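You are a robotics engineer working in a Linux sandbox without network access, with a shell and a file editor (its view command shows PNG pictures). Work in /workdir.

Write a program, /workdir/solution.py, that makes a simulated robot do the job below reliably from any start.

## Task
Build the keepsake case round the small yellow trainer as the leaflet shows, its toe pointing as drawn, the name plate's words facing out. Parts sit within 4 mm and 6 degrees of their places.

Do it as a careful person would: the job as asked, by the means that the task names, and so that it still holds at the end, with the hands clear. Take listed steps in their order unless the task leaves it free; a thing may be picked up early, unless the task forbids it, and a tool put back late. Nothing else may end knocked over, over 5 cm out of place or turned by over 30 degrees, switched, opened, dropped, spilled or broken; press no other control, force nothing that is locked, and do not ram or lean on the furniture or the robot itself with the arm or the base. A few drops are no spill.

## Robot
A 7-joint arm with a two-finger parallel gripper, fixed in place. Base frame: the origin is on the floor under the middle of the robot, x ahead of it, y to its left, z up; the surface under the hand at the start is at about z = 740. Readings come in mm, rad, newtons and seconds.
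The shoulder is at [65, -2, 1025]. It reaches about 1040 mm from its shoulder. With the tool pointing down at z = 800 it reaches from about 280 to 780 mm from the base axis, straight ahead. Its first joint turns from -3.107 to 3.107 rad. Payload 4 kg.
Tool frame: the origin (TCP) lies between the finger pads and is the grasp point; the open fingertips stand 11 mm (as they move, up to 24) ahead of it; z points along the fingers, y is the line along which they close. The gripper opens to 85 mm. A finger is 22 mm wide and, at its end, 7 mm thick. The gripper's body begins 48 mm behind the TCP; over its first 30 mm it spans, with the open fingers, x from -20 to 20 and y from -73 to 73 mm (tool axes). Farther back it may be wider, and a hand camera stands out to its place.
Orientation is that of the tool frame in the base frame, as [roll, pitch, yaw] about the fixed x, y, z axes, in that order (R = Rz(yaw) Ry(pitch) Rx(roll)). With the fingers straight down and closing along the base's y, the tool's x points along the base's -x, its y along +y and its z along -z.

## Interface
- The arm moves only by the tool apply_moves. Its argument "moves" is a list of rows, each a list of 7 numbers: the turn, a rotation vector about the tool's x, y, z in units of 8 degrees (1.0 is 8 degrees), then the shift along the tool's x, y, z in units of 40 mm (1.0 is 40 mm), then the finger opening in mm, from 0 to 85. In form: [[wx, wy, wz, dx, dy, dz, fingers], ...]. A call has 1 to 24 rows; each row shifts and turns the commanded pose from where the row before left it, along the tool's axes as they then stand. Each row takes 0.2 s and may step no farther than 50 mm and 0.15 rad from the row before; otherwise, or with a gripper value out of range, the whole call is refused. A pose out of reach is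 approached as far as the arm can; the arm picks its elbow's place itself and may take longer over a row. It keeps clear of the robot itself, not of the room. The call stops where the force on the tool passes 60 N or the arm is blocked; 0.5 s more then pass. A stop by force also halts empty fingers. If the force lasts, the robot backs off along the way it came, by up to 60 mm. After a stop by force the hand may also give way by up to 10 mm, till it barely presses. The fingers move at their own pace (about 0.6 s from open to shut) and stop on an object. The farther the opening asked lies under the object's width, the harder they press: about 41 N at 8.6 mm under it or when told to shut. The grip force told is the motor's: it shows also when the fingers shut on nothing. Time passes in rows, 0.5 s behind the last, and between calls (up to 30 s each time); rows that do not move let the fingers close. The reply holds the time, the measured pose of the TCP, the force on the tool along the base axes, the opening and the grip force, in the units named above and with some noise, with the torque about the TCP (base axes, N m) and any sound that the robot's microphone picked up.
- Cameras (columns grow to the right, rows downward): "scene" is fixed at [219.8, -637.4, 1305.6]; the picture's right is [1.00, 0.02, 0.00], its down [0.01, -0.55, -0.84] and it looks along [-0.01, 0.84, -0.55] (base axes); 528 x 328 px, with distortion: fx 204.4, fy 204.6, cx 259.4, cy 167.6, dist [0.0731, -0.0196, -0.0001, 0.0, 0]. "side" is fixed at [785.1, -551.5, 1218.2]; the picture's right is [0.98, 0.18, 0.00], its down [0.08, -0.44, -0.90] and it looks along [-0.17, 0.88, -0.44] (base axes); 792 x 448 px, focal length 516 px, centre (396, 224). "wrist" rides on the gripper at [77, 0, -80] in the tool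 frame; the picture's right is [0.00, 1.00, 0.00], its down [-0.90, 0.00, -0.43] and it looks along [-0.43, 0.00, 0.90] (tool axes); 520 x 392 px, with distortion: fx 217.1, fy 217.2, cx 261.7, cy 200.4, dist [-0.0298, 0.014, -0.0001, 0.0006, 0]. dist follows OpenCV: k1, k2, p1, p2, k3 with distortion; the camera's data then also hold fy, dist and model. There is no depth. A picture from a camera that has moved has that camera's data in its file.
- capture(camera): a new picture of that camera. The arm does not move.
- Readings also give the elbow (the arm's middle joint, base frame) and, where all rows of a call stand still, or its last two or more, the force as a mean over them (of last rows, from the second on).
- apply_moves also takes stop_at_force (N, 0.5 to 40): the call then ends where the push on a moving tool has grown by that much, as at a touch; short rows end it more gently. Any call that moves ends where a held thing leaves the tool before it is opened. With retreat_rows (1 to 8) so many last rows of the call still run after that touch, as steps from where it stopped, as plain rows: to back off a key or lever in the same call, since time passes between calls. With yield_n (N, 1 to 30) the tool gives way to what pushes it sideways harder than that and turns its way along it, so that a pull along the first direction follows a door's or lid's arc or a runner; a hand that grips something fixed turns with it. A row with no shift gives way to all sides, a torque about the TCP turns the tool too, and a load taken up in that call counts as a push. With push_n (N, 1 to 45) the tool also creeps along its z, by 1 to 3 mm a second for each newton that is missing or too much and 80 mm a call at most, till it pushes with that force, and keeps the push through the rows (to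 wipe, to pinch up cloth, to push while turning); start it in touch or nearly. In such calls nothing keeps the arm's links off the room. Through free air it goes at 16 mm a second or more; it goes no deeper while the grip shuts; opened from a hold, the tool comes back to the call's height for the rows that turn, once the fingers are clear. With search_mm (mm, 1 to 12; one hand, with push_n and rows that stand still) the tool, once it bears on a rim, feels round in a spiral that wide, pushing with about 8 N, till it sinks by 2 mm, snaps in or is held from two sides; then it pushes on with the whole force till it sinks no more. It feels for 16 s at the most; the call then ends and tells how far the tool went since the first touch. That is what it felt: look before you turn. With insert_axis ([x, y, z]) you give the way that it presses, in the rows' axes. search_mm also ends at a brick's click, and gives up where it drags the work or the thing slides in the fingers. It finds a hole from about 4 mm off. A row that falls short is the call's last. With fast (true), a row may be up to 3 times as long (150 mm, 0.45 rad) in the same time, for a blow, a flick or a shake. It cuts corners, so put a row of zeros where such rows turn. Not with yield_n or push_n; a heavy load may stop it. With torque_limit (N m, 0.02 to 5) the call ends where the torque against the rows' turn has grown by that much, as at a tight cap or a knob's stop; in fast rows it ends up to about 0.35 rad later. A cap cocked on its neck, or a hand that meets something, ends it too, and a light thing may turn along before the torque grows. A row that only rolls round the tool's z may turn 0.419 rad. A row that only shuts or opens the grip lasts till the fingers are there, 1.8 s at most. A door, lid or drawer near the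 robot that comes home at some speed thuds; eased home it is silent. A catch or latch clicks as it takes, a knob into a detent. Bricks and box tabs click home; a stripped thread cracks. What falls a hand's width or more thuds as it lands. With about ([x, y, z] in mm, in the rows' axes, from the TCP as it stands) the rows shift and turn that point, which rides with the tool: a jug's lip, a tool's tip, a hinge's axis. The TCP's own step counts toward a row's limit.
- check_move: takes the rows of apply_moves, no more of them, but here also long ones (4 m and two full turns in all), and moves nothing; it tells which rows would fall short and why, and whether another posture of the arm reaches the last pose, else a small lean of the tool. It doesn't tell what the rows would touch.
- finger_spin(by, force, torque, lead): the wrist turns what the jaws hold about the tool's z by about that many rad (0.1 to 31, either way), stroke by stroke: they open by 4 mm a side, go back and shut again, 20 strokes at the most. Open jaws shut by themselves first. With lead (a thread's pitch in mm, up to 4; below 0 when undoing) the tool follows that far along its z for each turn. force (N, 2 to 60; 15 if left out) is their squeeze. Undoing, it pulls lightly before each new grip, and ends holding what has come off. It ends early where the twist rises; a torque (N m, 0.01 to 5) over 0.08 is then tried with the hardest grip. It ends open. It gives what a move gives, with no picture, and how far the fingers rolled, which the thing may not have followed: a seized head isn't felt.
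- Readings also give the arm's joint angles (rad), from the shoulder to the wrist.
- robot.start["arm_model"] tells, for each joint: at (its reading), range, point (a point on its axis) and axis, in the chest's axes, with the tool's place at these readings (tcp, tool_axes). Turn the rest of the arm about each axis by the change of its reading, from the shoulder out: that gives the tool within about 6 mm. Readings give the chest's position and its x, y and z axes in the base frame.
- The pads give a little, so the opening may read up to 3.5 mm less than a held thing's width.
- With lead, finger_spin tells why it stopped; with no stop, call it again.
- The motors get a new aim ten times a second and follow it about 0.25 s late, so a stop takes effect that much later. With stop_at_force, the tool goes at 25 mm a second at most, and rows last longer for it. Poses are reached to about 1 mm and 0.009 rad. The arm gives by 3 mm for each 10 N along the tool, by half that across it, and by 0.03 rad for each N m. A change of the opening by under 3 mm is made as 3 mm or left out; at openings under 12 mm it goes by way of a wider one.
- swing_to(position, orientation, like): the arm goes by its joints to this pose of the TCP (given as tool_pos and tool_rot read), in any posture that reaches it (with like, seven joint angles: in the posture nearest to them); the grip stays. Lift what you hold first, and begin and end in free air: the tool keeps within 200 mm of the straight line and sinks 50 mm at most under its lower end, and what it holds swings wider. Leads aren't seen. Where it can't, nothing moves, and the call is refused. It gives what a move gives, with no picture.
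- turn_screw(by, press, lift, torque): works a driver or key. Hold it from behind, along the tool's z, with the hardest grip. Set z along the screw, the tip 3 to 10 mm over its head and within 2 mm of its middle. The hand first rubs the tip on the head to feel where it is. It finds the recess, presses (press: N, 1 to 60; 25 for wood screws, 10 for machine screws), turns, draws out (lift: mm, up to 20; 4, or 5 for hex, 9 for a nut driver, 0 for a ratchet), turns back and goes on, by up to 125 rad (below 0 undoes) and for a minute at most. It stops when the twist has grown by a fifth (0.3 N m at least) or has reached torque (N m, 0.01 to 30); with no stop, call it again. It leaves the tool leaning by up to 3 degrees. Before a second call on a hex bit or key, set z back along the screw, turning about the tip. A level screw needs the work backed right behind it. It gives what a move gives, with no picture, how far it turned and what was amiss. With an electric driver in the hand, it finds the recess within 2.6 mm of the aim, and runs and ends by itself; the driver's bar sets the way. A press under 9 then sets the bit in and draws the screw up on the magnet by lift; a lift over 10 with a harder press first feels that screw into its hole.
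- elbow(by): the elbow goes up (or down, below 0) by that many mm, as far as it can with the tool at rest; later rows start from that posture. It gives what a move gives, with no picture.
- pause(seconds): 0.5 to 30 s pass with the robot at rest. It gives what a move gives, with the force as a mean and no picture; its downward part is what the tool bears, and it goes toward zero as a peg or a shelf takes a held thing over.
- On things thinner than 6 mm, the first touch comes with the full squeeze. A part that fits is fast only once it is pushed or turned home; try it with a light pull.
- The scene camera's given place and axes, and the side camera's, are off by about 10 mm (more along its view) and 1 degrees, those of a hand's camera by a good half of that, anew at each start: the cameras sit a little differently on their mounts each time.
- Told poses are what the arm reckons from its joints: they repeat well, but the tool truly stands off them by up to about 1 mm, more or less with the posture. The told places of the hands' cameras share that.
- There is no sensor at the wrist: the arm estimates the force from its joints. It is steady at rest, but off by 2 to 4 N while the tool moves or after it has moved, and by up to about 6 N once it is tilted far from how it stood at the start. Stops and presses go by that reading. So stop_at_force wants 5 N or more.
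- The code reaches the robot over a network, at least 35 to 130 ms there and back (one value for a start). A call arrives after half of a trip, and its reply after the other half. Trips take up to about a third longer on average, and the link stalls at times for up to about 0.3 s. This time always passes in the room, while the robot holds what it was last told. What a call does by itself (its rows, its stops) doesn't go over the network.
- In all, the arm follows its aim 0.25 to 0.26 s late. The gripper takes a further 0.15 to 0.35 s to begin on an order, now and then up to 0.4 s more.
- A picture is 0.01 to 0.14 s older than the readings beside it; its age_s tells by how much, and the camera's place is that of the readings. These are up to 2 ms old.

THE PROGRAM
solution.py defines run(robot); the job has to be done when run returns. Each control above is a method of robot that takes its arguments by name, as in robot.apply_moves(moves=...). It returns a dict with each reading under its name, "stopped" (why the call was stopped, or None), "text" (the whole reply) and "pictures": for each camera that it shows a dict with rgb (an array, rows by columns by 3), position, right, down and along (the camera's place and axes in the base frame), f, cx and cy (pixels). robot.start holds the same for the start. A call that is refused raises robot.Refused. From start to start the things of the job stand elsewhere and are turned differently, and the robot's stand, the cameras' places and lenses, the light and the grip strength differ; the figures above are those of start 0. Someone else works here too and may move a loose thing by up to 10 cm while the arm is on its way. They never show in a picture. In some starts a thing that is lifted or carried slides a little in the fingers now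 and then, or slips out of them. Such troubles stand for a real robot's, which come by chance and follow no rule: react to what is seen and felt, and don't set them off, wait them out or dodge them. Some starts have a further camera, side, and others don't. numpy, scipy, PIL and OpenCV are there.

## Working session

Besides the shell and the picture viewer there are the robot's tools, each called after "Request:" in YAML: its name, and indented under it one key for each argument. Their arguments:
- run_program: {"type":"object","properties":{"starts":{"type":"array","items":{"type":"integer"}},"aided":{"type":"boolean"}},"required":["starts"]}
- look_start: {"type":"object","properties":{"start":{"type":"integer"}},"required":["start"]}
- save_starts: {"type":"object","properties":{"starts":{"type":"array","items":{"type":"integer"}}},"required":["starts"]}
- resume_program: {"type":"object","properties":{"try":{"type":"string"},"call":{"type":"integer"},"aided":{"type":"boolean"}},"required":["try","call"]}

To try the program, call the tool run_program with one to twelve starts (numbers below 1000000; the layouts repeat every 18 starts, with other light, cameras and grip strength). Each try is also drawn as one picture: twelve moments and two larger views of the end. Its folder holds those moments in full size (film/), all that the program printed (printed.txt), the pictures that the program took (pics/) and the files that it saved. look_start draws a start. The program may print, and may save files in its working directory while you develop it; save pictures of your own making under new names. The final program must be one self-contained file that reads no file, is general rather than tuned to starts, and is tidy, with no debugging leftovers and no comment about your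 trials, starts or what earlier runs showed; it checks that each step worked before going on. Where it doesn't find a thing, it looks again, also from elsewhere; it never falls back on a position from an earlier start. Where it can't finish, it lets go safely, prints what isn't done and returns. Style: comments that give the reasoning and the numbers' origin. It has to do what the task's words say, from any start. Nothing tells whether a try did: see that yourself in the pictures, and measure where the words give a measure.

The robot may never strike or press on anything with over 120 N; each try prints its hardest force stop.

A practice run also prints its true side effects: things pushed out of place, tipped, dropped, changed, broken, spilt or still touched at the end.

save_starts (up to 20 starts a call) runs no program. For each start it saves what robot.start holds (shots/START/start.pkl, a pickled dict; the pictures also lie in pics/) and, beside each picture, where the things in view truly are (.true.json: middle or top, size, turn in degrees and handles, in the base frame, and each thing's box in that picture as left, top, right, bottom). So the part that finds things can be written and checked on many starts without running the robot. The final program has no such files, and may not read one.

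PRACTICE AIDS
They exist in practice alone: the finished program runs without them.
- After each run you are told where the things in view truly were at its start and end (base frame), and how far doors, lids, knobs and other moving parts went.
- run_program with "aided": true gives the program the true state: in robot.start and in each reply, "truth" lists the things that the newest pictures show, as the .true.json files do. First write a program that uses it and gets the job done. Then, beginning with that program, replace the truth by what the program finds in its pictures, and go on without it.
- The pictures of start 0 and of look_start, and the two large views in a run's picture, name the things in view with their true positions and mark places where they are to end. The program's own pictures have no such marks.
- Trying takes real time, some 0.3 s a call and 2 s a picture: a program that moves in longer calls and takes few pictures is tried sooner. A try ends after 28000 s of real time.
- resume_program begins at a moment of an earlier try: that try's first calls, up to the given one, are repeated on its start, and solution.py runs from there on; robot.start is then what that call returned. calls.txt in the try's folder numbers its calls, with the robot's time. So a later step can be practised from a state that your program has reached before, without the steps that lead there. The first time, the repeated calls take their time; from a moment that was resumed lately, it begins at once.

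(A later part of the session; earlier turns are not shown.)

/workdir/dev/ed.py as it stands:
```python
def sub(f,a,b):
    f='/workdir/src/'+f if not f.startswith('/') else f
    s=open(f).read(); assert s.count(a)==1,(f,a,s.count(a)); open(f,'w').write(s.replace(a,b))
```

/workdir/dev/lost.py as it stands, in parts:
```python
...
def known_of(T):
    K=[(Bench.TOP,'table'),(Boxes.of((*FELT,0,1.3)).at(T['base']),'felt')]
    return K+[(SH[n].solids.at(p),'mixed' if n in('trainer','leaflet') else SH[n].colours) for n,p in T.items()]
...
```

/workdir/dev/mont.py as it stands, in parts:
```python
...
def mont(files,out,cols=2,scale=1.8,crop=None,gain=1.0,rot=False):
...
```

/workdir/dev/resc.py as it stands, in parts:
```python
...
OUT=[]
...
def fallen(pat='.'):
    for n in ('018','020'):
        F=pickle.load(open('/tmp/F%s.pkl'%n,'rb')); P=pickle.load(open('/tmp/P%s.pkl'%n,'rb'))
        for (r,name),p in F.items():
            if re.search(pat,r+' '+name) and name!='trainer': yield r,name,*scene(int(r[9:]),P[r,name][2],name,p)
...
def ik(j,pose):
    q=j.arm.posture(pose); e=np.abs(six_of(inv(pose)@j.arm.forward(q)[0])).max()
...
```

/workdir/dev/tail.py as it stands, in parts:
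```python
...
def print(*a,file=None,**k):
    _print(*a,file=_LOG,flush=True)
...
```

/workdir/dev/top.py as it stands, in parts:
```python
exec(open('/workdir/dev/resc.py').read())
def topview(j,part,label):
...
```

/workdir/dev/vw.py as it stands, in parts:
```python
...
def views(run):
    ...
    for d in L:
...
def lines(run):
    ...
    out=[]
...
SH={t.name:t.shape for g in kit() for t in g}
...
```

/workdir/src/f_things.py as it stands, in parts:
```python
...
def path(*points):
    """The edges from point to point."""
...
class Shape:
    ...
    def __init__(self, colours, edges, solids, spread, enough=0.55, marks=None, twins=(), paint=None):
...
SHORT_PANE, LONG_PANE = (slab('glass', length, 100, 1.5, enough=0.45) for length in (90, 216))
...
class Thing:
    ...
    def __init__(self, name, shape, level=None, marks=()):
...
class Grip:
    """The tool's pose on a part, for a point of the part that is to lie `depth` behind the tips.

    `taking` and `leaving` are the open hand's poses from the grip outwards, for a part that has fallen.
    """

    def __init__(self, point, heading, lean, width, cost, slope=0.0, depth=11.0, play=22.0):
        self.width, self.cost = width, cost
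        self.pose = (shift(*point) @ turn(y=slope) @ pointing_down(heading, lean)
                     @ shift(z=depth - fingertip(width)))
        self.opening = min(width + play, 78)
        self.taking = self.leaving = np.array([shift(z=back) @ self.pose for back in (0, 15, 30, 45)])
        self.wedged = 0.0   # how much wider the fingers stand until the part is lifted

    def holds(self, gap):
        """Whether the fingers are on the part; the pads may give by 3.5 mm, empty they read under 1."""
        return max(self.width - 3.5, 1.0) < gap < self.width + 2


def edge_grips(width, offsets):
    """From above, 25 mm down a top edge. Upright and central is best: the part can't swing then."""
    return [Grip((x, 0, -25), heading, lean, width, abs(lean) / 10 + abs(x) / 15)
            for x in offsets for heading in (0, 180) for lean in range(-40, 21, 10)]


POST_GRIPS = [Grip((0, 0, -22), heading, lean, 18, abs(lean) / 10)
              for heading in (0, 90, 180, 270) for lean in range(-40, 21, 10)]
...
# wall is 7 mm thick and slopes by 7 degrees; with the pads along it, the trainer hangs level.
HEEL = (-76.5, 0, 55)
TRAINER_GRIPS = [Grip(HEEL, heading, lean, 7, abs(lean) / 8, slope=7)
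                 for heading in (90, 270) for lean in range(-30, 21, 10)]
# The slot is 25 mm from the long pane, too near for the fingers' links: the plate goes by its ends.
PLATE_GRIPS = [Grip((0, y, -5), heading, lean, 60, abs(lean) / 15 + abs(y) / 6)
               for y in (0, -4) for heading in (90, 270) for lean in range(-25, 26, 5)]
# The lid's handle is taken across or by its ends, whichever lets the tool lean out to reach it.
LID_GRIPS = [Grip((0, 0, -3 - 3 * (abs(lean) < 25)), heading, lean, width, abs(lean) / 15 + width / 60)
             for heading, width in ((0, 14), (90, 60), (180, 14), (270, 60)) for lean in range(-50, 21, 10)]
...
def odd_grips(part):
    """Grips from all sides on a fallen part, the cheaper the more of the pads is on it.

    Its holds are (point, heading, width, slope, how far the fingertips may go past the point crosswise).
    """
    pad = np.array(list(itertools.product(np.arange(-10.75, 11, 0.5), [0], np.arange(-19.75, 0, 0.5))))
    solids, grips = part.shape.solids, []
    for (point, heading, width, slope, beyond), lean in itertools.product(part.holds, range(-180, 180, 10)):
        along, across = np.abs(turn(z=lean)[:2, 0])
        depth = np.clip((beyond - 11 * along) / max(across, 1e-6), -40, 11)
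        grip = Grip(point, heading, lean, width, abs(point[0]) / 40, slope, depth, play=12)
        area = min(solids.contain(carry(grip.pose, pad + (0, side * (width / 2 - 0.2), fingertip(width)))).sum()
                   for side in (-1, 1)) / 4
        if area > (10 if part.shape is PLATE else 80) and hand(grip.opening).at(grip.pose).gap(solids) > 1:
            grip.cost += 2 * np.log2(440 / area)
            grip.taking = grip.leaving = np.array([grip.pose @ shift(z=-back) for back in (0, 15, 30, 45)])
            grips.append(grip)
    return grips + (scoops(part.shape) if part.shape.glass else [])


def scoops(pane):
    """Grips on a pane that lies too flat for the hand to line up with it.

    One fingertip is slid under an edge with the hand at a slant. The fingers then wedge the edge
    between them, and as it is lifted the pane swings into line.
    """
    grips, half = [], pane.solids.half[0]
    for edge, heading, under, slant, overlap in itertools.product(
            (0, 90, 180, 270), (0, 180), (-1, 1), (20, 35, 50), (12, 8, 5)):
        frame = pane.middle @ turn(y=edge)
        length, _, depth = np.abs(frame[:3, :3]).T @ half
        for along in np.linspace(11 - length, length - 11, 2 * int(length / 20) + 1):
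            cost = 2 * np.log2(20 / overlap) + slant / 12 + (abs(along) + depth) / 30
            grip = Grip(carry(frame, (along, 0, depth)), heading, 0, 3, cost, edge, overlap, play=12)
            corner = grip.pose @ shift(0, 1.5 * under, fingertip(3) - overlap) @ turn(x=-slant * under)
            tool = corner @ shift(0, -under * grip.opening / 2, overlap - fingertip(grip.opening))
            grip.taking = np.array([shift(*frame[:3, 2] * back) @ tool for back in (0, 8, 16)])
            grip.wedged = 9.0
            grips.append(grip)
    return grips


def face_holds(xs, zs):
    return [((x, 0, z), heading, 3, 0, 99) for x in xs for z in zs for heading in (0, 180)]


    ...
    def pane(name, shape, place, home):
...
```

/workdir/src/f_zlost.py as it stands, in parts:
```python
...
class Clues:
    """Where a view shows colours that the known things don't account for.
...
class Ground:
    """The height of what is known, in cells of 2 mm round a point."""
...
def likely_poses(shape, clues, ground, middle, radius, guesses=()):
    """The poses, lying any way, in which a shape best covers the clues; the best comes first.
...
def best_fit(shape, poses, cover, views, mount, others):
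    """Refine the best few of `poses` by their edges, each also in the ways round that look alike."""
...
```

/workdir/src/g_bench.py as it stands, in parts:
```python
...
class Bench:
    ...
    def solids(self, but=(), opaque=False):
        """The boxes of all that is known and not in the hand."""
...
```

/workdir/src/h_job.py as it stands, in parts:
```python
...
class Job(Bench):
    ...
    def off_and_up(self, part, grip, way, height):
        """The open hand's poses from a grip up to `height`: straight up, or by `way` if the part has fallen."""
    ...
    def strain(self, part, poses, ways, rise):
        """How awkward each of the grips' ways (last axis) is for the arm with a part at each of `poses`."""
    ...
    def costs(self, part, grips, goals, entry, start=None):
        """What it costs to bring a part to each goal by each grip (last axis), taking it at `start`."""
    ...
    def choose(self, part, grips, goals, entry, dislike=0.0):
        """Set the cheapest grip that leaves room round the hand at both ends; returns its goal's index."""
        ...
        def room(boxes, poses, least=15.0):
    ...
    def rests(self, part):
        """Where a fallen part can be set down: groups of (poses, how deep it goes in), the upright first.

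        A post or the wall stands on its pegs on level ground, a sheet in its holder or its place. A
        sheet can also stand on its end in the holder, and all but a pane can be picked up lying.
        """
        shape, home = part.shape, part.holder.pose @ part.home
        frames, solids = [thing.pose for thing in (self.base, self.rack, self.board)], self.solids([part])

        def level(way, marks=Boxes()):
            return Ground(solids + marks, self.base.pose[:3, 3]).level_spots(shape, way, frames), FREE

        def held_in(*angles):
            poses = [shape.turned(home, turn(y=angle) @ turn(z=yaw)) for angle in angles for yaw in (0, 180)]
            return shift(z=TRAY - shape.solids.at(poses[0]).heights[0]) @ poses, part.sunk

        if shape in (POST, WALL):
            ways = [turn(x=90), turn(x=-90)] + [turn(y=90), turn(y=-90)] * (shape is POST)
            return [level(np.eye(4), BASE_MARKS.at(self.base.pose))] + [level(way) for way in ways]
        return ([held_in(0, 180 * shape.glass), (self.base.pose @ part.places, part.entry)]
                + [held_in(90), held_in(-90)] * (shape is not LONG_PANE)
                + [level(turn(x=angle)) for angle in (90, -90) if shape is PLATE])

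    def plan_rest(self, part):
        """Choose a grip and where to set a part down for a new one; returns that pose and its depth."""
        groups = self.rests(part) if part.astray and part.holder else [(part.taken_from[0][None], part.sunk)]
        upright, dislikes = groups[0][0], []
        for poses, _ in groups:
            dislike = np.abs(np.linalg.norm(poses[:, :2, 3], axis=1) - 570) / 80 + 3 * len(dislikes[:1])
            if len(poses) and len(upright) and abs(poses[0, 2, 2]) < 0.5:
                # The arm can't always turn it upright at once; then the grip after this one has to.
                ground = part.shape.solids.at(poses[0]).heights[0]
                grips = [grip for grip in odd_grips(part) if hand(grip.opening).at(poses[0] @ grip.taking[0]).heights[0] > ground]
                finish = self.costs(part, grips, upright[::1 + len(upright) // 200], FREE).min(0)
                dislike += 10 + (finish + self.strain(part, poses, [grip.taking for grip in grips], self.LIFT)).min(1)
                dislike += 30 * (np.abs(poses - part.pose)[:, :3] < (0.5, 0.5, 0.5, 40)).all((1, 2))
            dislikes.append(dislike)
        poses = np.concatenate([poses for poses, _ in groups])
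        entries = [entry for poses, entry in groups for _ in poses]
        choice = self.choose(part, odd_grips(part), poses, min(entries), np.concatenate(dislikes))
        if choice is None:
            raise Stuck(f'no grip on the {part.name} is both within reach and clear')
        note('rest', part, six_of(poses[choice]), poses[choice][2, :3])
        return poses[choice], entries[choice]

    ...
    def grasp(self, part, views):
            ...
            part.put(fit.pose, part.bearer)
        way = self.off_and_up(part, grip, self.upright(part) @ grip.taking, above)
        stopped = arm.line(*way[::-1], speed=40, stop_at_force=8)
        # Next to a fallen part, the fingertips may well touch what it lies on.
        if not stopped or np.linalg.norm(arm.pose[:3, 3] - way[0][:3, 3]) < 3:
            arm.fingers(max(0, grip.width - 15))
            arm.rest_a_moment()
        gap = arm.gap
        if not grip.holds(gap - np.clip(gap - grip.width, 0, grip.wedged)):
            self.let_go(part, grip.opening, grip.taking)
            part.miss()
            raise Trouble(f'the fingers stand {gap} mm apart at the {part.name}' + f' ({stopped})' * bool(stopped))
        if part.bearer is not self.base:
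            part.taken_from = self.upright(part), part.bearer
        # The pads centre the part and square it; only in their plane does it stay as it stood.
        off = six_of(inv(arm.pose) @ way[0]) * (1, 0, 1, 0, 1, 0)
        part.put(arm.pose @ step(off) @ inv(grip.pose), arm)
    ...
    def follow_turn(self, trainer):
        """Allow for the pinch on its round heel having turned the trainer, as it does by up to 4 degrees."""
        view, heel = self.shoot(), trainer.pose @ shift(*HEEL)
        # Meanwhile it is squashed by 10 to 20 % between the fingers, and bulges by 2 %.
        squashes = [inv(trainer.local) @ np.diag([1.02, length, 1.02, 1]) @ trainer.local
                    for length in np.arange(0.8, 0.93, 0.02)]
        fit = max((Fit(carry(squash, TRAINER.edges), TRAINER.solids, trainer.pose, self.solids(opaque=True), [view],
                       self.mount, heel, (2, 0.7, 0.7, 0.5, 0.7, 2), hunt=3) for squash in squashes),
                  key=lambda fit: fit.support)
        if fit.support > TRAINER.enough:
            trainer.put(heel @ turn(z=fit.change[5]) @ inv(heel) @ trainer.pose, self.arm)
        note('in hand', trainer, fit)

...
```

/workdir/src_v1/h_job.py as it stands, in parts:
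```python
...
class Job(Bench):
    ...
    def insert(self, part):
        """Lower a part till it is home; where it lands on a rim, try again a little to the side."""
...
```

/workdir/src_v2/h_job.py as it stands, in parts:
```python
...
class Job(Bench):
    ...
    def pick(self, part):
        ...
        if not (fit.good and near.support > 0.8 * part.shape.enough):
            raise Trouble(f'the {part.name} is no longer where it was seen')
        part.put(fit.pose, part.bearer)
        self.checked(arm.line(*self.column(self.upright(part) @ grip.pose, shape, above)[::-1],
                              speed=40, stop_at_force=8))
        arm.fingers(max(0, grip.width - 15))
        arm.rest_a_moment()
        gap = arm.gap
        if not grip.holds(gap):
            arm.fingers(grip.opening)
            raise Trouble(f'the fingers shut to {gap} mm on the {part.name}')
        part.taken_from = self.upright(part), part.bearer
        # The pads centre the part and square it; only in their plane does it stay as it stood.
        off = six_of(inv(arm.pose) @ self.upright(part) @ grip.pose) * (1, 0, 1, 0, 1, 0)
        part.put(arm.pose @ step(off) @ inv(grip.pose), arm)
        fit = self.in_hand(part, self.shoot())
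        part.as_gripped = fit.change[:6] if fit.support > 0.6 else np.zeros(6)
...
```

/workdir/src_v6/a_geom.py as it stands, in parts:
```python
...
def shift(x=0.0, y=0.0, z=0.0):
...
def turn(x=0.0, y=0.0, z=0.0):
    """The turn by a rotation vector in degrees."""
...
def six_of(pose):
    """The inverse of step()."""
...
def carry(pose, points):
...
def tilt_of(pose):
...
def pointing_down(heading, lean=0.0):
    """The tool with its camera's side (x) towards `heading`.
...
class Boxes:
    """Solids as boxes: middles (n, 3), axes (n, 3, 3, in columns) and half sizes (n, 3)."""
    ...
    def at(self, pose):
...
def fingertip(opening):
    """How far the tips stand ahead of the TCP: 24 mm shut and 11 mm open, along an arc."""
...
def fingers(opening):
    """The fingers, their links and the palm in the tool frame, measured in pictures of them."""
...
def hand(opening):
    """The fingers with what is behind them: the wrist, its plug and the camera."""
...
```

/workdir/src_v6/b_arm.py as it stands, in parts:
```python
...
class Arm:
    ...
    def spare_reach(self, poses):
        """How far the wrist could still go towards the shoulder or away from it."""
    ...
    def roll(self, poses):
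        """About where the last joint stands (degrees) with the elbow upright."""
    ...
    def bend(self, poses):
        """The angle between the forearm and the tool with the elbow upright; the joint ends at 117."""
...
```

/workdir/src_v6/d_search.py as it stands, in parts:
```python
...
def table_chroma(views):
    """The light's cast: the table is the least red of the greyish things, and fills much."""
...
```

```bash
cd /workdir; cat > /tmp/e.py <<'E'
import sys,re; sys.path.insert(0,'/workdir/dev')
from ed import sub
s=open('/workdir/src/f_things.py').read()
a=s.index('def scoops(pane):'); b=s.index('def face_holds')
s=s[:a]+'''def scoops(pane, ground):
    """Grips on a pane that lies too flat for the hand to line up with it, and is too wide for the jaws.

    One pad goes under an edge, at a slant, and raises it till the pane stands between the fingers.
    """
    grips = []
    for edge in (0, 90, 180, 270):
        # In the hinge's frame, z leads from the far edge to the near one and y is up from the underside.
        frame = pane.shape.middle @ turn(y=edge)
        frame = frame @ turn(z=180 * ((pane.pose @ frame)[2, 1] < 0))
        half, _, depth = np.abs(frame[:3, :3]).T @ pane.shape.solids.half[0]
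        hinge, span = frame @ shift(0, -1.5, -depth), 2 * depth
        ticks, pushes = np.linspace(-half, half, int(half / 2)), np.arange(0, 101, 2)
        blocked = ground.room(carry(pane.pose @ hinge, [[(x, 0, -push) for push in pushes] for x in ticks])) < -3
        stops = np.where(blocked.any(1), pushes[blocked.argmax(1)], np.inf)
        for along, heading, (slant, overlap) in itertools.product(
                np.linspace(11 - half, half - 11, 2 * int(half / 20) + 1), (0, 180), HOOKS):
            ramp = (pane.pose @ hinge @ turn(x=-slant))[2, 1]
            # On a steep pad the edge only rises by friction, pressed against what is straight ahead.
            push = stops[np.abs(ticks - along) < 8].min() if ramp < 0.4 or overlap < 0 else 0
            if push > min(stops.min() + 6, 100) or abs((pane.pose @ hinge)[2, 0]) > (0.45 if slant > 25 else 1):
                continue

            def tool(raised, ahead, overlap):
                edge = hinge @ shift(along, 0, -ahead) @ turn(x=-raised) @ shift(z=span)
                return edge @ turn(x=raised - slant) @ shift(0, 16, fingertip(32) - overlap) @ pointing_down(heading)

            cost = 5 + slant / 15 + 6 * (ramp < 0.4) + push / 30 + 16 / (overlap + 4) + (abs(along) + depth) / 30
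            grip = Grip(hinge @ shift(along, 1.5, span), heading, 0, 3, cost, depth=max(overlap, 0) + 12, play=29)
            # The pad gains on the edge as it rises, so that the edge can't slip off its tip.
            arc = [tool(share * (slant - 10), push + 3 + 8 * share, overlap) for share in np.linspace(1, 0, 6)]
            grip.taking = np.array([arc[0] @ shift(z=grip.depth - overlap - 4), *arc, tool(0, -4 - max(overlap, 0) * np.cos(np.radians(slant)), overlap)])
            grips.append(grip)
    return grips


'''+s[b:]
open('/workdir/src/f_things.py','w').write(s)
sub('f_things.py','return grips + (scoops(part.shape) if part.shape.glass else [])','return grips')
sub('f_things.py','''def scoops(pane, ground):''','''# How a pad goes under an edge: its slant to the pane, and how far it reaches past the edge.
HOOKS = [*itertools.product((20, 35, 50, 65), (4, 8, 12)), (82, -1.7)]


def scoops(pane, ground):''')
sub('f_things.py','''    """The tool's pose on a part, for a point of the part that is to lie `depth` behind the tips.''','''    """The tool's pose on a part, for a `spot` of the part that is to lie `depth` behind the tips.''')
sub('f_things.py','''    def __init__(self, point, heading, lean, width, cost, slope=0.0, depth=11.0, play=22.0):
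        self.width, self.cost = width, cost
        self.pose = (shift(*point) @ turn(y=slope) @ pointing_down(heading, lean)
                     @ shift(z=depth - fingertip(width)))
''','''    def __init__(self, spot, heading, lean, width, cost, depth=11.0, play=22.0):
        self.width, self.cost, self.depth = width, cost, depth
        self.pose = spot @ pointing_down(heading, lean) @ shift(z=depth - fingertip(width))
''')
sub('f_things.py','''        self.wedged = 0.0   # how much wider the fingers stand until the part is lifted
''','')
sub('f_things.py','Grip((x, 0, -25), heading','Grip(shift(x, 0, -25), heading')
sub('f_things.py','Grip((0, 0, -22), heading','Grip(shift(z=-22), heading')
sub('f_things.py','HEEL = (-76.5, 0, 55)','HEEL = shift(-76.5, 0, 55)')
sub('f_things.py','Grip(HEEL, heading, lean, 7, abs(lean) / 8, slope=7)','Grip(HEEL @ turn(y=7), heading, lean, 7, abs(lean) / 8)')
sub('h_job.py','trainer.pose @ shift(*HEEL)','trainer.pose @ HEEL')
sub('f_things.py','Grip((0, y, -5), heading','Grip(shift(0, y, -5), heading')
sub('f_things.py','Grip((0, 0, -3 - 3 * (abs(lean) < 25)), heading','Grip(shift(z=-6 if abs(lean) < 25 else -3), heading')
sub('f_things.py','Grip(point, heading, lean, width, abs(point[0]) / 40, slope, depth, play=12)','Grip(shift(*point) @ turn(y=slope), heading, lean, width, abs(point[0]) / 40, depth, play=12)')
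sub('h_job.py','if not grip.holds(gap - np.clip(gap - grip.width, 0, grip.wedged)):','if not grip.holds(gap):')
sub('h_job.py','''        choice = self.choose(part, odd_grips(part), poses, min(entries), np.concatenate(dislikes))
''','''        grips = odd_grips(part) + (scoops(part, Ground(self.solids([part]), part.pose[:3, 3])) if part.shape.glass else [])
        choice = self.choose(part, grips, poses, min(entries), np.concatenate(dislikes))
''')
sub('h_job.py','''+ [held_in(90), held_in(-90)] * (shape is not LONG_PANE)''','''+ [held_in(90), held_in(-90)]''')
E
python3 /tmp/e.py; sed -i "s|/tmp/F%s|/workdir/dev/F%s|; s|/tmp/P%s|/workdir/dev/P%s|" dev/resc.py
cat > /tmp/a.py <<'E'
exec(open('/workdir/dev/lost.py').read())
def note(*a): pass
F={};P={}
for run,k in(('024_start76',47),('023_start60',None)):
    V=views(run); name='long pane'
    if k is None:
        kk,_,x=[l for l in lines(run) if l[1]=='sought'][0]; k=kk-7; name=x.split(' {')[0]
    T=dict(V[k].d['things']); T.pop(name); cast=table_chroma(V[:4]); M=V[k].d['mount']; shape=SH[name]
    point=np.array([l for l in lines(run) if l[1]=='slipped'][0][2].split('[')[1].split()[:3],float)
    sol=sum((SH[n].solids.at(p) for n,p in T.items()),Boxes()); oth=sum((SH[n].solids.at(p) for n,p in T.items() if not SH[n].glass),Boxes())
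    g=Ground(sol,point); cl=[Clues(v,M,cast,known_of(T),['glass']) for v in V[k:k+4]]
    poses,cover=likely_poses(shape,cl,g,point,280)
    f=best_fit(shape,poses,cover,V[k:k+4],M,oth); F[run,name]=f.pose; P[run,name]=(0,0,T)
pickle.dump(F,open('/workdir/dev/F024.pkl','wb')); pickle.dump(P,open('/workdir/dev/P024.pkl','wb'))
E
python3 /tmp/a.py; sed -i "s/for n in ('018','020'):/for n in sorted(f[-7:-4] for f in glob.glob('\/workdir\/dev\/F0*.pkl')):/" dev/resc.py
cat > /tmp/r.py <<'E'
__name__='x'; exec(open('/workdir/dev/top.py').read())
BAD={('020_start10','left pane'),('020_start20','right pane'),('020_start20','long pane'),('020_start6','right pane')}
for r,name,j,part in fallen(sys.argv[1]):
    if (r,name) in BAD: continue
    t=time.time()
    try:
        pose,entry=j.plan_rest(part)[:2]; g=part.grip; W=part.pose@g.taking
        ok='cost %.1f n%d depth %.0f tool tilt %.0f rest z-up %.0f entry %.0f  %s'%([o for o in OUT if o[0]=='plan'][-1][2],len(W),g.depth,180-tilt_of(W[0]),pose[2,2],entry,ik(j,W[0]))
    except Stuck: ok='none'
    print(r,name,'slope %.0f'%np.degrees(np.arccos(abs(part.pose[2,1]))),ok,'%.0fs'%(time.time()-t),flush=True)
E
cp /tmp/r.py dev/r.py; python3 /tmp/r.py pane
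```

```text
020_start1 right pane slope 6 none 2s
020_start10 right pane slope 0 none 2s
020_start10 long pane slope 15 cost 32.1 n8 depth 16 tool tilt 44 rest z-up 0 entry 18  [ 2.   1.3  0.8 -0.3] 2s
020_start11 right pane slope 11 cost 16.6 n8 depth 16 tool tilt 31 rest z-up -1 entry 18  [ 1.  -0.3  1.6  0.7] 2s
020_start11 long pane slope 78 none 2s
020_start13 left pane slope 20 cost 7.3 n4 depth 11 tool tilt 70 rest z-up -1 entry 18  [ 1.8 -1.4  1.3  1.4] 2s
020_start13 right pane slope 31 cost 27.4 n8 depth 20 tool tilt 73 rest z-up 0 entry 18  [ 1.9 -1.1 -1.2 -0.9] 1s
020_start13 long pane slope 67 cost 2.6 n4 depth 11 tool tilt 31 rest z-up -1 entry 18  [ 2.1  1.9 -0.2 -0.7] 2s
020_start20 left pane slope 90 cost 11.0 n4 depth 11 tool tilt 50 rest z-up 1 entry 18  [2.1 1.5 0.8 0.5] 1s
020_start6 left pane slope 13 cost 30.7 n8 depth 12 tool tilt 6 rest z-up -1 entry 18  [ 0.9 -0.   1.4  0.5] 1s
020_start6 long pane slope 9 cost 37.4 n8 depth 16 tool tilt 27 rest z-up 0 entry 18  [1.8 0.2 0.5 1.5] 2s
024_start76 long pane slope 58 none 1s
023_start60 left pane slope 5 none 2s
```

```bash
cd /workdir; cat > /tmp/d.py <<'E'
__name__='x'; exec(open('/workdir/dev/top.py').read())
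ims=[]
for r,name,j,part in fallen(sys.argv[1]):
    ims.append(topview(j,part,r))
    sol={t.name:t.shape.solids.at(t.pose) for t in j.things if t is not part}; sol['table']=j.TOP
    G=[('odd',g) for g in odd_grips(part)]+([('scoop',g) for g in scoops(part,Ground(j.solids([part]),part.pose[:3,3]))] if part.shape.glass else [])
    R=[]
    for kind,g in G:
        W=part.pose@g.taking
        if tilt_of(W[0])<85: continue
        gap,who,k=min((hand(g.opening).at(p).gap(s,15),n,k) for k,p in enumerate(W) for n,s in sol.items())
        if gap<-8: continue
        up=min((hand(g.opening).at(p).gap(s,15),n) for p in j.off_and_up(part,g,W,j.safe) for n,s in sol.items())
        R.append((gap,kind,who,k,up,float(j.arm.strain(W[0],28)),j.arm.spare_reach(W[0]),j.arm.roll(W[0]),j.arm.bend(shift(z=128)@W[0]),180-tilt_of(W[0]),g.cost,carry(g.pose,(0,0,24))))
    R.sort(key=lambda r:-r[0]); print(r,name,len(G),len(R))
    for x in R[:int(sys.argv[2])]: print('   gap %.1f %s %s@%d up %.1f %s strain %.1f reach %.0f roll %.0f bend %.0f tilt %.0f cost %.0f'%(*x[:4],*x[4],*x[5:11]),x[11].round())
mont(ims,'/tmp/m.png',cols=min(5,len(ims)),scale=1)
E
cp /tmp/d.py dev/d.py; python3 /tmp/d.py "020_start1 right|020_start10 right|020_start11 long|start76|start60" 7
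```

```text
020_start1 right pane 1082 25
   gap 7.1 scoop table@7 up 7.1 table strain 0.3 reach 96 roll 92 bend 108 tilt 29 cost 14 [-29.  -0. -11.]
   gap 5.6 scoop table@7 up 5.6 table strain 0.3 reach 97 roll 91 bend 107 tilt 29 cost 13 [-29.  -0. -31.]
   gap 4.0 scoop table@7 up 4.0 table strain 0.3 reach 98 roll 89 bend 107 tilt 29 cost 13 [-29.   0. -50.]
   gap 4.0 scoop table@7 up 4.0 table strain 0.3 reach 98 roll -91 bend 107 tilt 29 cost 13 [-29.  -0. -50.]
   gap 3.5 scoop table@7 up 3.5 table strain 0.3 reach 98 roll 93 bend 107 tilt 29 cost 13 [-25.  -0. -11.]
   gap 1.9 scoop table@7 up 1.9 table strain 0.3 reach 99 roll 91 bend 107 tilt 29 cost 13 [-25.   0. -31.]
   gap 0.5 scoop rack@6 up 0.5 rack strain 0.3 reach 158 roll -92 bend 71 tilt 7 cost 28 [ 33.  -0. -89.]
020_start10 right pane 1122 30
   gap -0.5 scoop base@7 up -0.5 base strain 0.0 reach 102 roll -3 bend 83 tilt 8 cost 26 [-17.   0. -12.]
   gap -0.5 scoop base@7 up -0.5 base strain inf reach 102 roll 177 bend 83 tilt 8 cost 26 [-17.   0. -12.]
   gap -1.5 scoop left post@7 up -1.5 left post strain inf reach 86 roll 177 bend 86 tilt 8 cost 27 [-34.   0. -12.]
   gap -1.5 scoop left post@7 up -1.5 left post strain 0.0 reach 86 roll -3 bend 86 tilt 8 cost 27 [-34.   0. -12.]
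   gap -3.5 scoop rack@7 up -3.5 rack strain 0.0 reach 136 roll -1 bend 79 tilt 8 cost 26 [ 17.   0. -88.]
   gap -3.5 scoop rack@7 up -3.5 rack strain inf reach 136 roll 179 bend 79 tilt 8 cost 26 [ 17.   0. -88.]
   gap -3.8 scoop base@7 up -3.8 base strain 0.0 reach 119 roll -3 bend 81 tilt 8 cost 25 [  0.   0. -12.]
020_start11 long pane 980 180
   gap -2.6 scoop back wall@7 up -2.6 back wall strain 0.1 reach 120 roll -41 bend 96 tilt 53 cost 21 [ 58.   0. -84.]
   gap -2.6 scoop back wall@7 up -2.6 back wall strain 1.6 reach 120 roll 139 bend 96 tilt 53 cost 21 [ 58.   0. -84.]
   gap -3.1 odd base@0 up -3.1 base strain 0.0 reach 64 roll 1 bend 104 tilt 31 cost 3 [90. -0. -2.]
   gap -3.2 odd back wall@0 up -3.2 back wall strain inf reach 6 roll -173 bend 47 tilt 16 cost 2 [-94.   0. -77.]
   gap -3.2 odd back wall@0 up -3.2 back wall strain 3.0 reach 6 roll 7 bend 47 tilt 16 cost 2 [-94.  -0. -77.]
   gap -3.4 scoop back wall@7 up -3.4 back wall strain 0.1 reach 135 roll -42 bend 95 tilt 53 cost 20 [ 39.   0. -84.]
   gap -3.4 scoop back wall@7 up -3.4 back wall strain 1.5 reach 135 roll 138 bend 95 tilt 53 cost 20 [ 39.   0. -84.]
024_start76 long pane 1026 181
   gap 15.0 odd back wall@0 up -4.5 back wall strain inf reach -183 roll -178 bend 129 tilt 42 cost 2 [-90.  -0. -22.]
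   gap 15.0 odd back wall@0 up -13.2 back wall strain inf reach -182 roll -179 bend 127 tilt 42 cost 2 [-90.  -0. -60.]
   gap 15.0 scoop back wall@0 up -6.3 back wall strain inf reach -138 roll -35 bend 121 tilt 50 cost 27 [-58.   0. -12.]
   gap 15.0 scoop back wall@0 up -6.3 back wall strain inf reach -138 roll 145 bend 121 tilt 50 cost 27 [-58.   0. -12.]
   gap 15.0 scoop back wall@0 up -1.9 back wall strain inf reach -105 roll -29 bend 116 tilt 33 cost 22 [-78.   0. -16.]
   gap 15.0 scoop back wall@0 up -1.9 back wall strain inf reach -105 roll 151 bend 116 tilt 33 cost 22 [-78.   0. -16.]
   gap 15.0 scoop back wall@0 up -10.9 back wall strain inf reach -154 roll 146 bend 120 tilt 50 cost 28 [-78.   0. -12.]
023_start60 left pane 1100 76
   gap -0.7 scoop table@7 up -0.7 table strain 0.3 reach 151 roll 89 bend 96 tilt 26 cost 14 [ 29.   0. -11.]
   gap -1.0 scoop rack@6 up -1.0 rack strain inf reach -21 roll 78 bend 3 tilt 40 cost 13 [-29.  -0. -11.]
   gap -1.0 scoop rack@6 up -1.0 rack strain inf reach -21 roll -102 bend 3 tilt 40 cost 13 [-29.  -0. -11.]
   gap -1.0 scoop rack@6 up -1.0 rack strain 0.3 reach 78 roll -97 bend 28 tilt 25 cost 14 [-29.  -0. -11.]
   gap -1.0 scoop rack@6 up -1.0 rack strain 0.3 reach 78 roll 83 bend 28 tilt 25 cost 14 [-29.  -0. -11.]
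   gap -1.4 scoop table@6 up -1.4 table strain 0.3 reach 76 roll -94 bend 28 tilt 25 cost 13 [-29.  -0. -31.]
   gap -1.4 scoop table@6 up -1.4 table strain 0.3 reach 76 roll 86 bend 28 tilt 25 cost 13 [-29.  -0. -31.]
```

View /tmp/m.png

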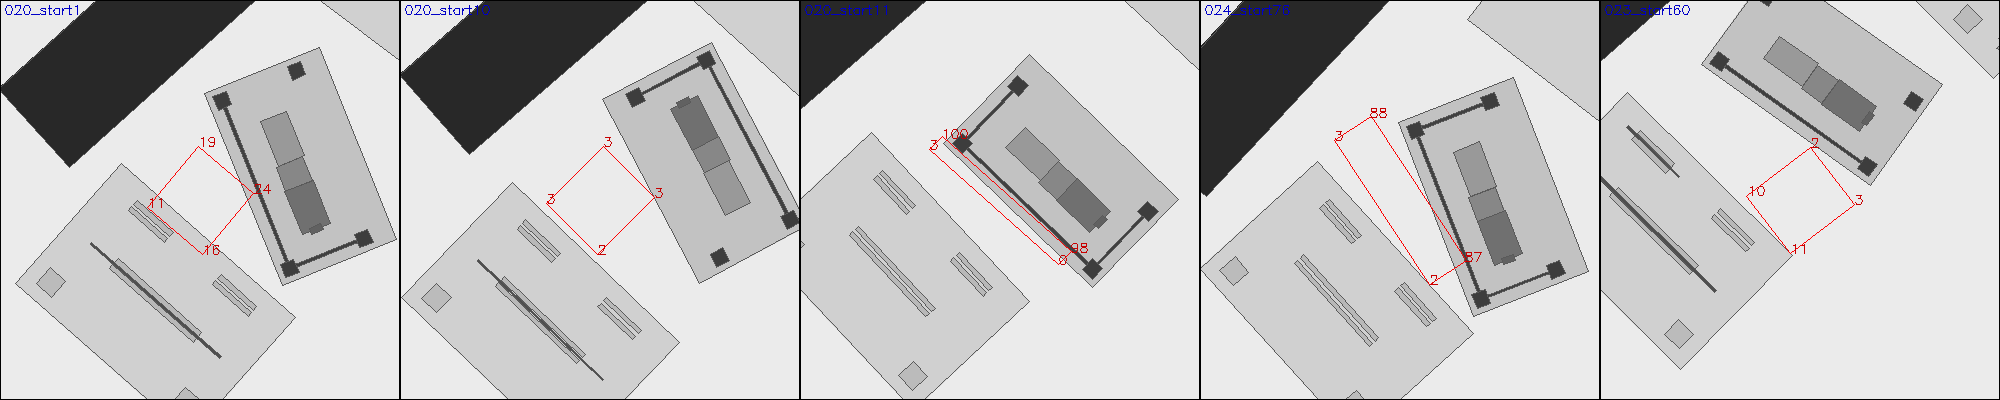

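```bash
cd /workdir; cat > /tmp/e.py <<'E'
import sys,re; sys.path.insert(0,'/workdir/dev')
from ed import sub
s=open('/workdir/src/f_things.py').read()
a=s.index('# How a pad goes under an edge'); b=s.index('def face_holds')
s=s[:a]+'''def scoops(pane, ground):
    """Grips on a pane that the hand can't line up with as it lies; it is too wide for the jaws.

    One pad goes under an edge at a slant, and raises it till the pane stands between the fingers.
    """
    grips = []
    for side in (0, 90, 180, 270):
        # In the hinge's frame, z leads from the far edge to the near one and y is up from the underside.
        frame = pane.shape.middle @ turn(y=side)
        frame = frame @ turn(z=180 * ((pane.pose @ frame)[2, 1] < 0))
        half, _, depth = np.abs(frame[:3, :3]).T @ pane.shape.solids.half[0]
        hinge, pushes = frame @ shift(0, -1.5, -depth), np.arange(0, 101, 2)
        ahead = carry(pane.pose @ hinge, [[(x, 0, -push) for push in pushes] for x in np.arange(-half, half, 3)])
        stop = min(pushes[(ground.room(ahead) < -3).any(0)], default=np.inf)
        for along, slant in itertools.product(np.linspace(11 - half, half - 11, 2 * int(half / 20) + 1),
                                              (20, 35, 50, 60, 70, 82)):

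            def pad(raised, pushed, overlap):
                """The end of the pad, with the edge on it; its z points back along the finger."""
                edge = hinge @ shift(along, 0, -pushed) @ turn(x=-raised) @ shift(z=2 * depth)
                return edge @ turn(x=raised - slant) @ shift(z=-overlap)

            # It reaches as far under the edge as the ground allows; at the least it meets the edge's face.
            tip = list(itertools.product((-11, 0, 11), (0, -4, -7.5), [0]))
            overlap = next((overlap for overlap in np.arange(12, -2, -0.5) if min(
                ground.room(carry(pane.pose @ pad(0, pushed, overlap), tip)).min() for pushed in (-8, 3)) > 0.6), None)
            # Without a hold from below, the edge rises by friction: the pane has to be pressed against something.
            if overlap is None or abs((pane.pose @ hinge)[2, 0]) > (0.45 if slant > 25 else 1):
                continue
            pressed = overlap < 1 or (pane.pose @ pad(0, 0, 0))[2, 1] < 0.4
            if pressed and stop == np.inf:
                continue
            # The pad gains on the edge as it rises, so that the edge can't slip off it.
            way = [pad(share * (slant - 10), stop * pressed + 3 + 8 * share, overlap) for share in np.linspace(1, 0, 6)] if pressed else [
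                pad(share * (slant - 10), 3 + 8 * share, overlap) for share in np.linspace(1, 0, 6)]
            way = [way[0] @ shift(z=-8), *way, pad(0, -4 - overlap * np.cos(np.radians(slant)), overlap)]
            cost = 5 + slant / 15 + 16 / (overlap + 4) + (abs(along) + depth) / 30 + (6 + stop / 30 if pressed else 0)
            for heading in (0, 180):
                grip = Grip(hinge @ shift(along, 1.5, 2 * depth), heading, 0, 3, cost, overlap + 12, play=29)
                grip.taking = way @ shift(0, grip.opening / 2, fingertip(grip.opening)) @ pointing_down(heading)
                grips.append(grip)
    return grips


'''+s[b:]
open('/workdir/src/f_things.py','w').write(s)
E
python3 /tmp/e.py; python3 /tmp/r.py pane; sed -i 's/if gap<-8: continue/if gap<-8 or j.arm.strain(W[0],28)==np.inf: continue/' /tmp/d.py;  python3 /tmp/d.py "start76" 9
```

```text
020_start1 right pane slope 6 none 2s
020_start10 right pane slope 0 none 2s
020_start10 long pane slope 15 cost 25.4 n8 depth 13 tool tilt 35 rest z-up -1 entry 18  [ 0.7  0.5  1.6 -0.7] 2s
020_start11 right pane slope 11 cost 19.1 n8 depth 17 tool tilt 37 rest z-up 1 entry 18  [ 1.4  0.7  1.1 -0.2] 1s
020_start11 long pane slope 78 none 2s
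020_start13 left pane slope 20 cost 7.3 n4 depth 11 tool tilt 70 rest z-up -1 entry 18  [ 1.8 -1.4  1.3  1.4] 2s
020_start13 right pane slope 31 cost 27.6 n8 depth 24 tool tilt 73 rest z-up 0 entry 18  [ 1.9 -1.  -1.2 -0.9] 1s
020_start13 long pane slope 67 cost 2.6 n4 depth 11 tool tilt 31 rest z-up -1 entry 18  [ 2.1  1.9 -0.2 -0.7] 1s
020_start20 left pane slope 90 cost 11.0 n4 depth 11 tool tilt 50 rest z-up 1 entry 18  [2.1 1.5 0.8 0.5] 1s
020_start6 left pane slope 13 cost 31.8 n8 depth 11 tool tilt 6 rest z-up -1 entry 18  [ 0.7 -0.   1.5  0.5] 2s
020_start6 long pane slope 9 cost 40.8 n8 depth 22 tool tilt 32 rest z-up 0 entry 18  [1.9 0.3 0.3 1.4] 2s
024_start76 long pane slope 58 none 2s
023_start60 left pane slope 5 none 2s
024_start76 long pane 512 2
   gap -6.1 scoop back wall@6 up -6.1 back wall strain 1.8 reach 21 roll -16 bend 110 tilt 3 cost 17 [-19.   0. -24.]
   gap -7.8 odd back wall@0 up -7.8 back wall strain 0.2 reach 31 roll 4 bend 83 tilt 33 cost 2 [-98.   0. -23.]
```

```bash
cd /workdir; python3 /tmp/d.py "020_start1 right|020_start10 right|start60" 4; cat > /tmp/a.py <<'E'
__name__='x'; exec(open('/workdir/dev/top.py').read())
for r,name,j,part in fallen('020_start1 right|start60'):
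    ch=j.choose
    def spy(part,grips,goals,entry,dislike):
        print(r,'dislike',dislike)
        sol={t.name:t.shape.solids.at(t.pose) for t in j.things if t is not part}; sol['table']=j.TOP
        for g in grips:
            if len(g.taking)<8: continue
            W=part.pose@g.taking
            if min(hand(g.opening).at(p).gap(j.solids([part])+j.TOP) for p in W)<.5 or j.arm.strain(W[0],28)==np.inf: continue
            c=j.costs(part,[g],goals,entry,part.pose).ravel()
            print(six_of(g.pose).round(),c.round(1),j.arm.strain(W,28).round(1),[min((round(hand(g.opening).at(p@g.pose).gap(s),1),n) for n,s in sol.items()) for p,cc in zip(goals,c) if cc<np.inf])
        return ch(part,grips,goals,entry,dislike)
    j.choose=spy
    try: j.plan_rest(part)
    except Stuck: pass
E
python3 /tmp/a.py | cut -c1-260 | head -20
```

```text
020_start1 right pane 742 19
   gap 1.3 scoop back wall@7 up 1.3 back wall strain 0.3 reach 165 roll 92 bend 69 tilt 7 cost 20 [ 21.  -0. -50.]
   gap 1.0 scoop table@7 up 1.0 table strain 0.3 reach 136 roll 93 bend 98 tilt 24 cost 20 [-22.  -0. -11.]
   gap 0.9 scoop table@7 up 0.9 table strain 0.3 reach 211 roll 93 bend 80 tilt 12 cost 20 [-22.   0. -31.]
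   gap 0.9 scoop table@7 up 0.9 table strain 0.3 reach 137 roll 91 bend 98 tilt 24 cost 19 [-23.   0. -31.]
020_start10 right pane 628 0
023_start60 left pane 658 17
   gap 1.2 scoop rack@7 up 1.2 rack strain 0.3 reach 218 roll -94 bend 60 tilt 9 cost 26 [-34.  -0. -11.]
   gap 1.2 scoop rack@7 up 1.2 rack strain 0.3 reach 218 roll 86 bend 60 tilt 9 cost 26 [-34.  -0. -11.]
   gap 0.8 scoop table@6 up 0.8 table strain 0.3 reach 41 roll -95 bend 19 tilt 30 cost 14 [-32.  -0. -31.]
   gap 0.8 scoop table@6 up 0.8 table strain 0.3 reach 41 roll 85 bend 19 tilt 30 cost 14 [-32.  -0. -31.]
020_start1 dislike [0.17 0.17 0.17 0.17 3.53 3.53  inf  inf  inf  inf]
[  47.   -0.  -70.  127.   -0. -127.] [ inf  inf  inf  inf  inf 20.8  inf  inf 20.6  inf] [0.3 0.3 0.3 0.3 0.3 0.3 0.3 0.3] [(np.float64(-47.5), 'table'), (np.float64(21.5), 'long pane')]
[  45.   -0.  -50.  127.   -0. -127.] [ inf  inf  inf  inf  inf 20.8  inf  inf 20.6  inf] [0.3 0.3 0.3 0.3 0.3 0.3 0.3 0.3] [(np.float64(-35.0), 'board'), (np.float64(21.5), 'long pane')]
[-46.  -0. -11.  -0.  90.   0.] [ inf  inf  inf  inf 20.3  inf  inf  inf  inf 20.1] [0.3 0.3 0.3 0.3 0.3 0.3 0.3 0.3] [(np.float64(2.0), 'board'), (np.float64(21.5), 'long pane')]
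[-47.  -0. -31.  -0.  90.   0.] [ inf  inf  inf  inf 19.8  inf  inf  inf  inf 19.6] [0.3 0.3 0.3 0.3 0.3 0.3 0.3 0.3] [(np.float64(-17.5), 'board'), (np.float64(21.5), 'long pane')]
[-46.  -0. -31.  -0.  90.   0.] [ inf  inf  inf  inf 20.5  inf  inf  inf  inf 20.3] [0.3 0.3 0.3 0.3 0.3 0.3 0.3 0.3] [(np.float64(-17.5), 'board'), (np.float64(21.5), 'long pane')]
[-49.  -0. -50.  -0.  90.   0.] [ inf  inf  inf  inf 19.3  inf  inf  inf  inf 19.1] [0.3 0.3 0.3 0.3 0.3 0.3 0.3 0.3] [(np.float64(-35.0), 'board'), (np.float64(21.5), 'long pane')]
[ -49.    0.  -50. -127.    0. -127.] [ inf  inf  inf  inf 19.5  inf 19.1  inf  inf  inf] [0.3 0.3 0.3 0.3 0.3 0.3 0.3 0.3] [(np.float64(3.8), 'lid'), (np.float64(21.5), 'long pane')]
[-48.  -0. -50.  -0.  90.   0.] [ inf  inf  inf  inf 20.   inf  inf  inf  inf 19.8] [0.3 0.3 0.3 0.3 0.3 0.3 0.3 0.3] [(np.float64(-35.0), 'board'), (np.float64(21.5), 'long pane')]
023_start60 dislike [0.58 0.58 0.58 0.58 3.64 3.64  inf  inf  inf  inf]
[-58.  -0. -11.  -0.  90.   0.] [ inf  inf  inf  inf  inf 26.9  inf  inf  inf 26.7] [0.3 0.3 0.3 0.3 0.3 0.3 0.3 0.3] [(np.float64(-8.3), 'back wall'), (np.float64(21.5), 'long pane')]
[ -58.   -0.  -11. -127.    0. -127.] [ inf  inf  inf  inf  inf 27.  26.6  inf  inf  inf] [0.3 0.3 0.3 0.3 0.3 0.3 0.3 0.3] [(np.float64(-8.3), 'back wall'), (np.float64(21.5), 'long pane')]
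[-56.  -0. -31.  -0.  90.   0.] [inf inf inf inf inf inf inf inf inf inf] [0.3 0.3 1.1 2.8 inf inf inf inf] []
[ -56.   -0.  -31. -127.    0. -127.] [inf inf inf inf inf inf inf inf inf inf] [0.3 0.3 1.1 2.7 inf inf inf inf] []
[ -55.   -0.  -31. -127.    0. -127.] [ inf  inf  inf  inf  inf 21.8 21.5  inf  inf  inf] [0.3 0.3 0.3 0.3 0.3 0.3 0.3 0.3] [(np.float64(-4.8), 'back wall'), (np.float64(21.5), 'long pane')]
[ -53.   -0.  -31. -127.    0. -127.] [ inf  inf  inf  inf  inf 22.1 21.7  inf  inf  inf] [0.3 0.3 0.3 0.3 0.3 0.3 0.3 0.3] [(np.float64(-3.3), 'back wall'), (np.float64(21.5), 'long pane')]
[-58.  -0. -50.  -0.  90.   0.] [inf inf inf inf inf inf inf inf inf inf] [0.3 0.3 0.3 0.5 1.8 2.8 3.3 inf] []
[ -58.    0.  -50. -127.    0. -127.] [inf inf inf inf inf inf inf inf inf inf] [0.3 0.3 0.3 0.4 1.8 2.8 3.3 inf] []
[ -56.    0.  -50. -127.    0. -127.] [ inf  inf  inf  inf  inf 22.  21.7  inf  inf  inf] [0.3 0.3 0.3 0.3 0.3 0.3 0.3 0.3] [(np.float64(-6.3), 'back wall'), (np.float64(21.5), 'long pane')]
[ -55.    0.  -50. -127.    0. -127.] [ inf  inf  inf  inf  inf 22.  21.6  inf  inf  inf] [0.3 0.3 0.3 0.3 0.3 0.3 0.3 0.3] [(np.float64(-4.8), 'back wall'), (np.float64(21.5), 'long pane')]
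```

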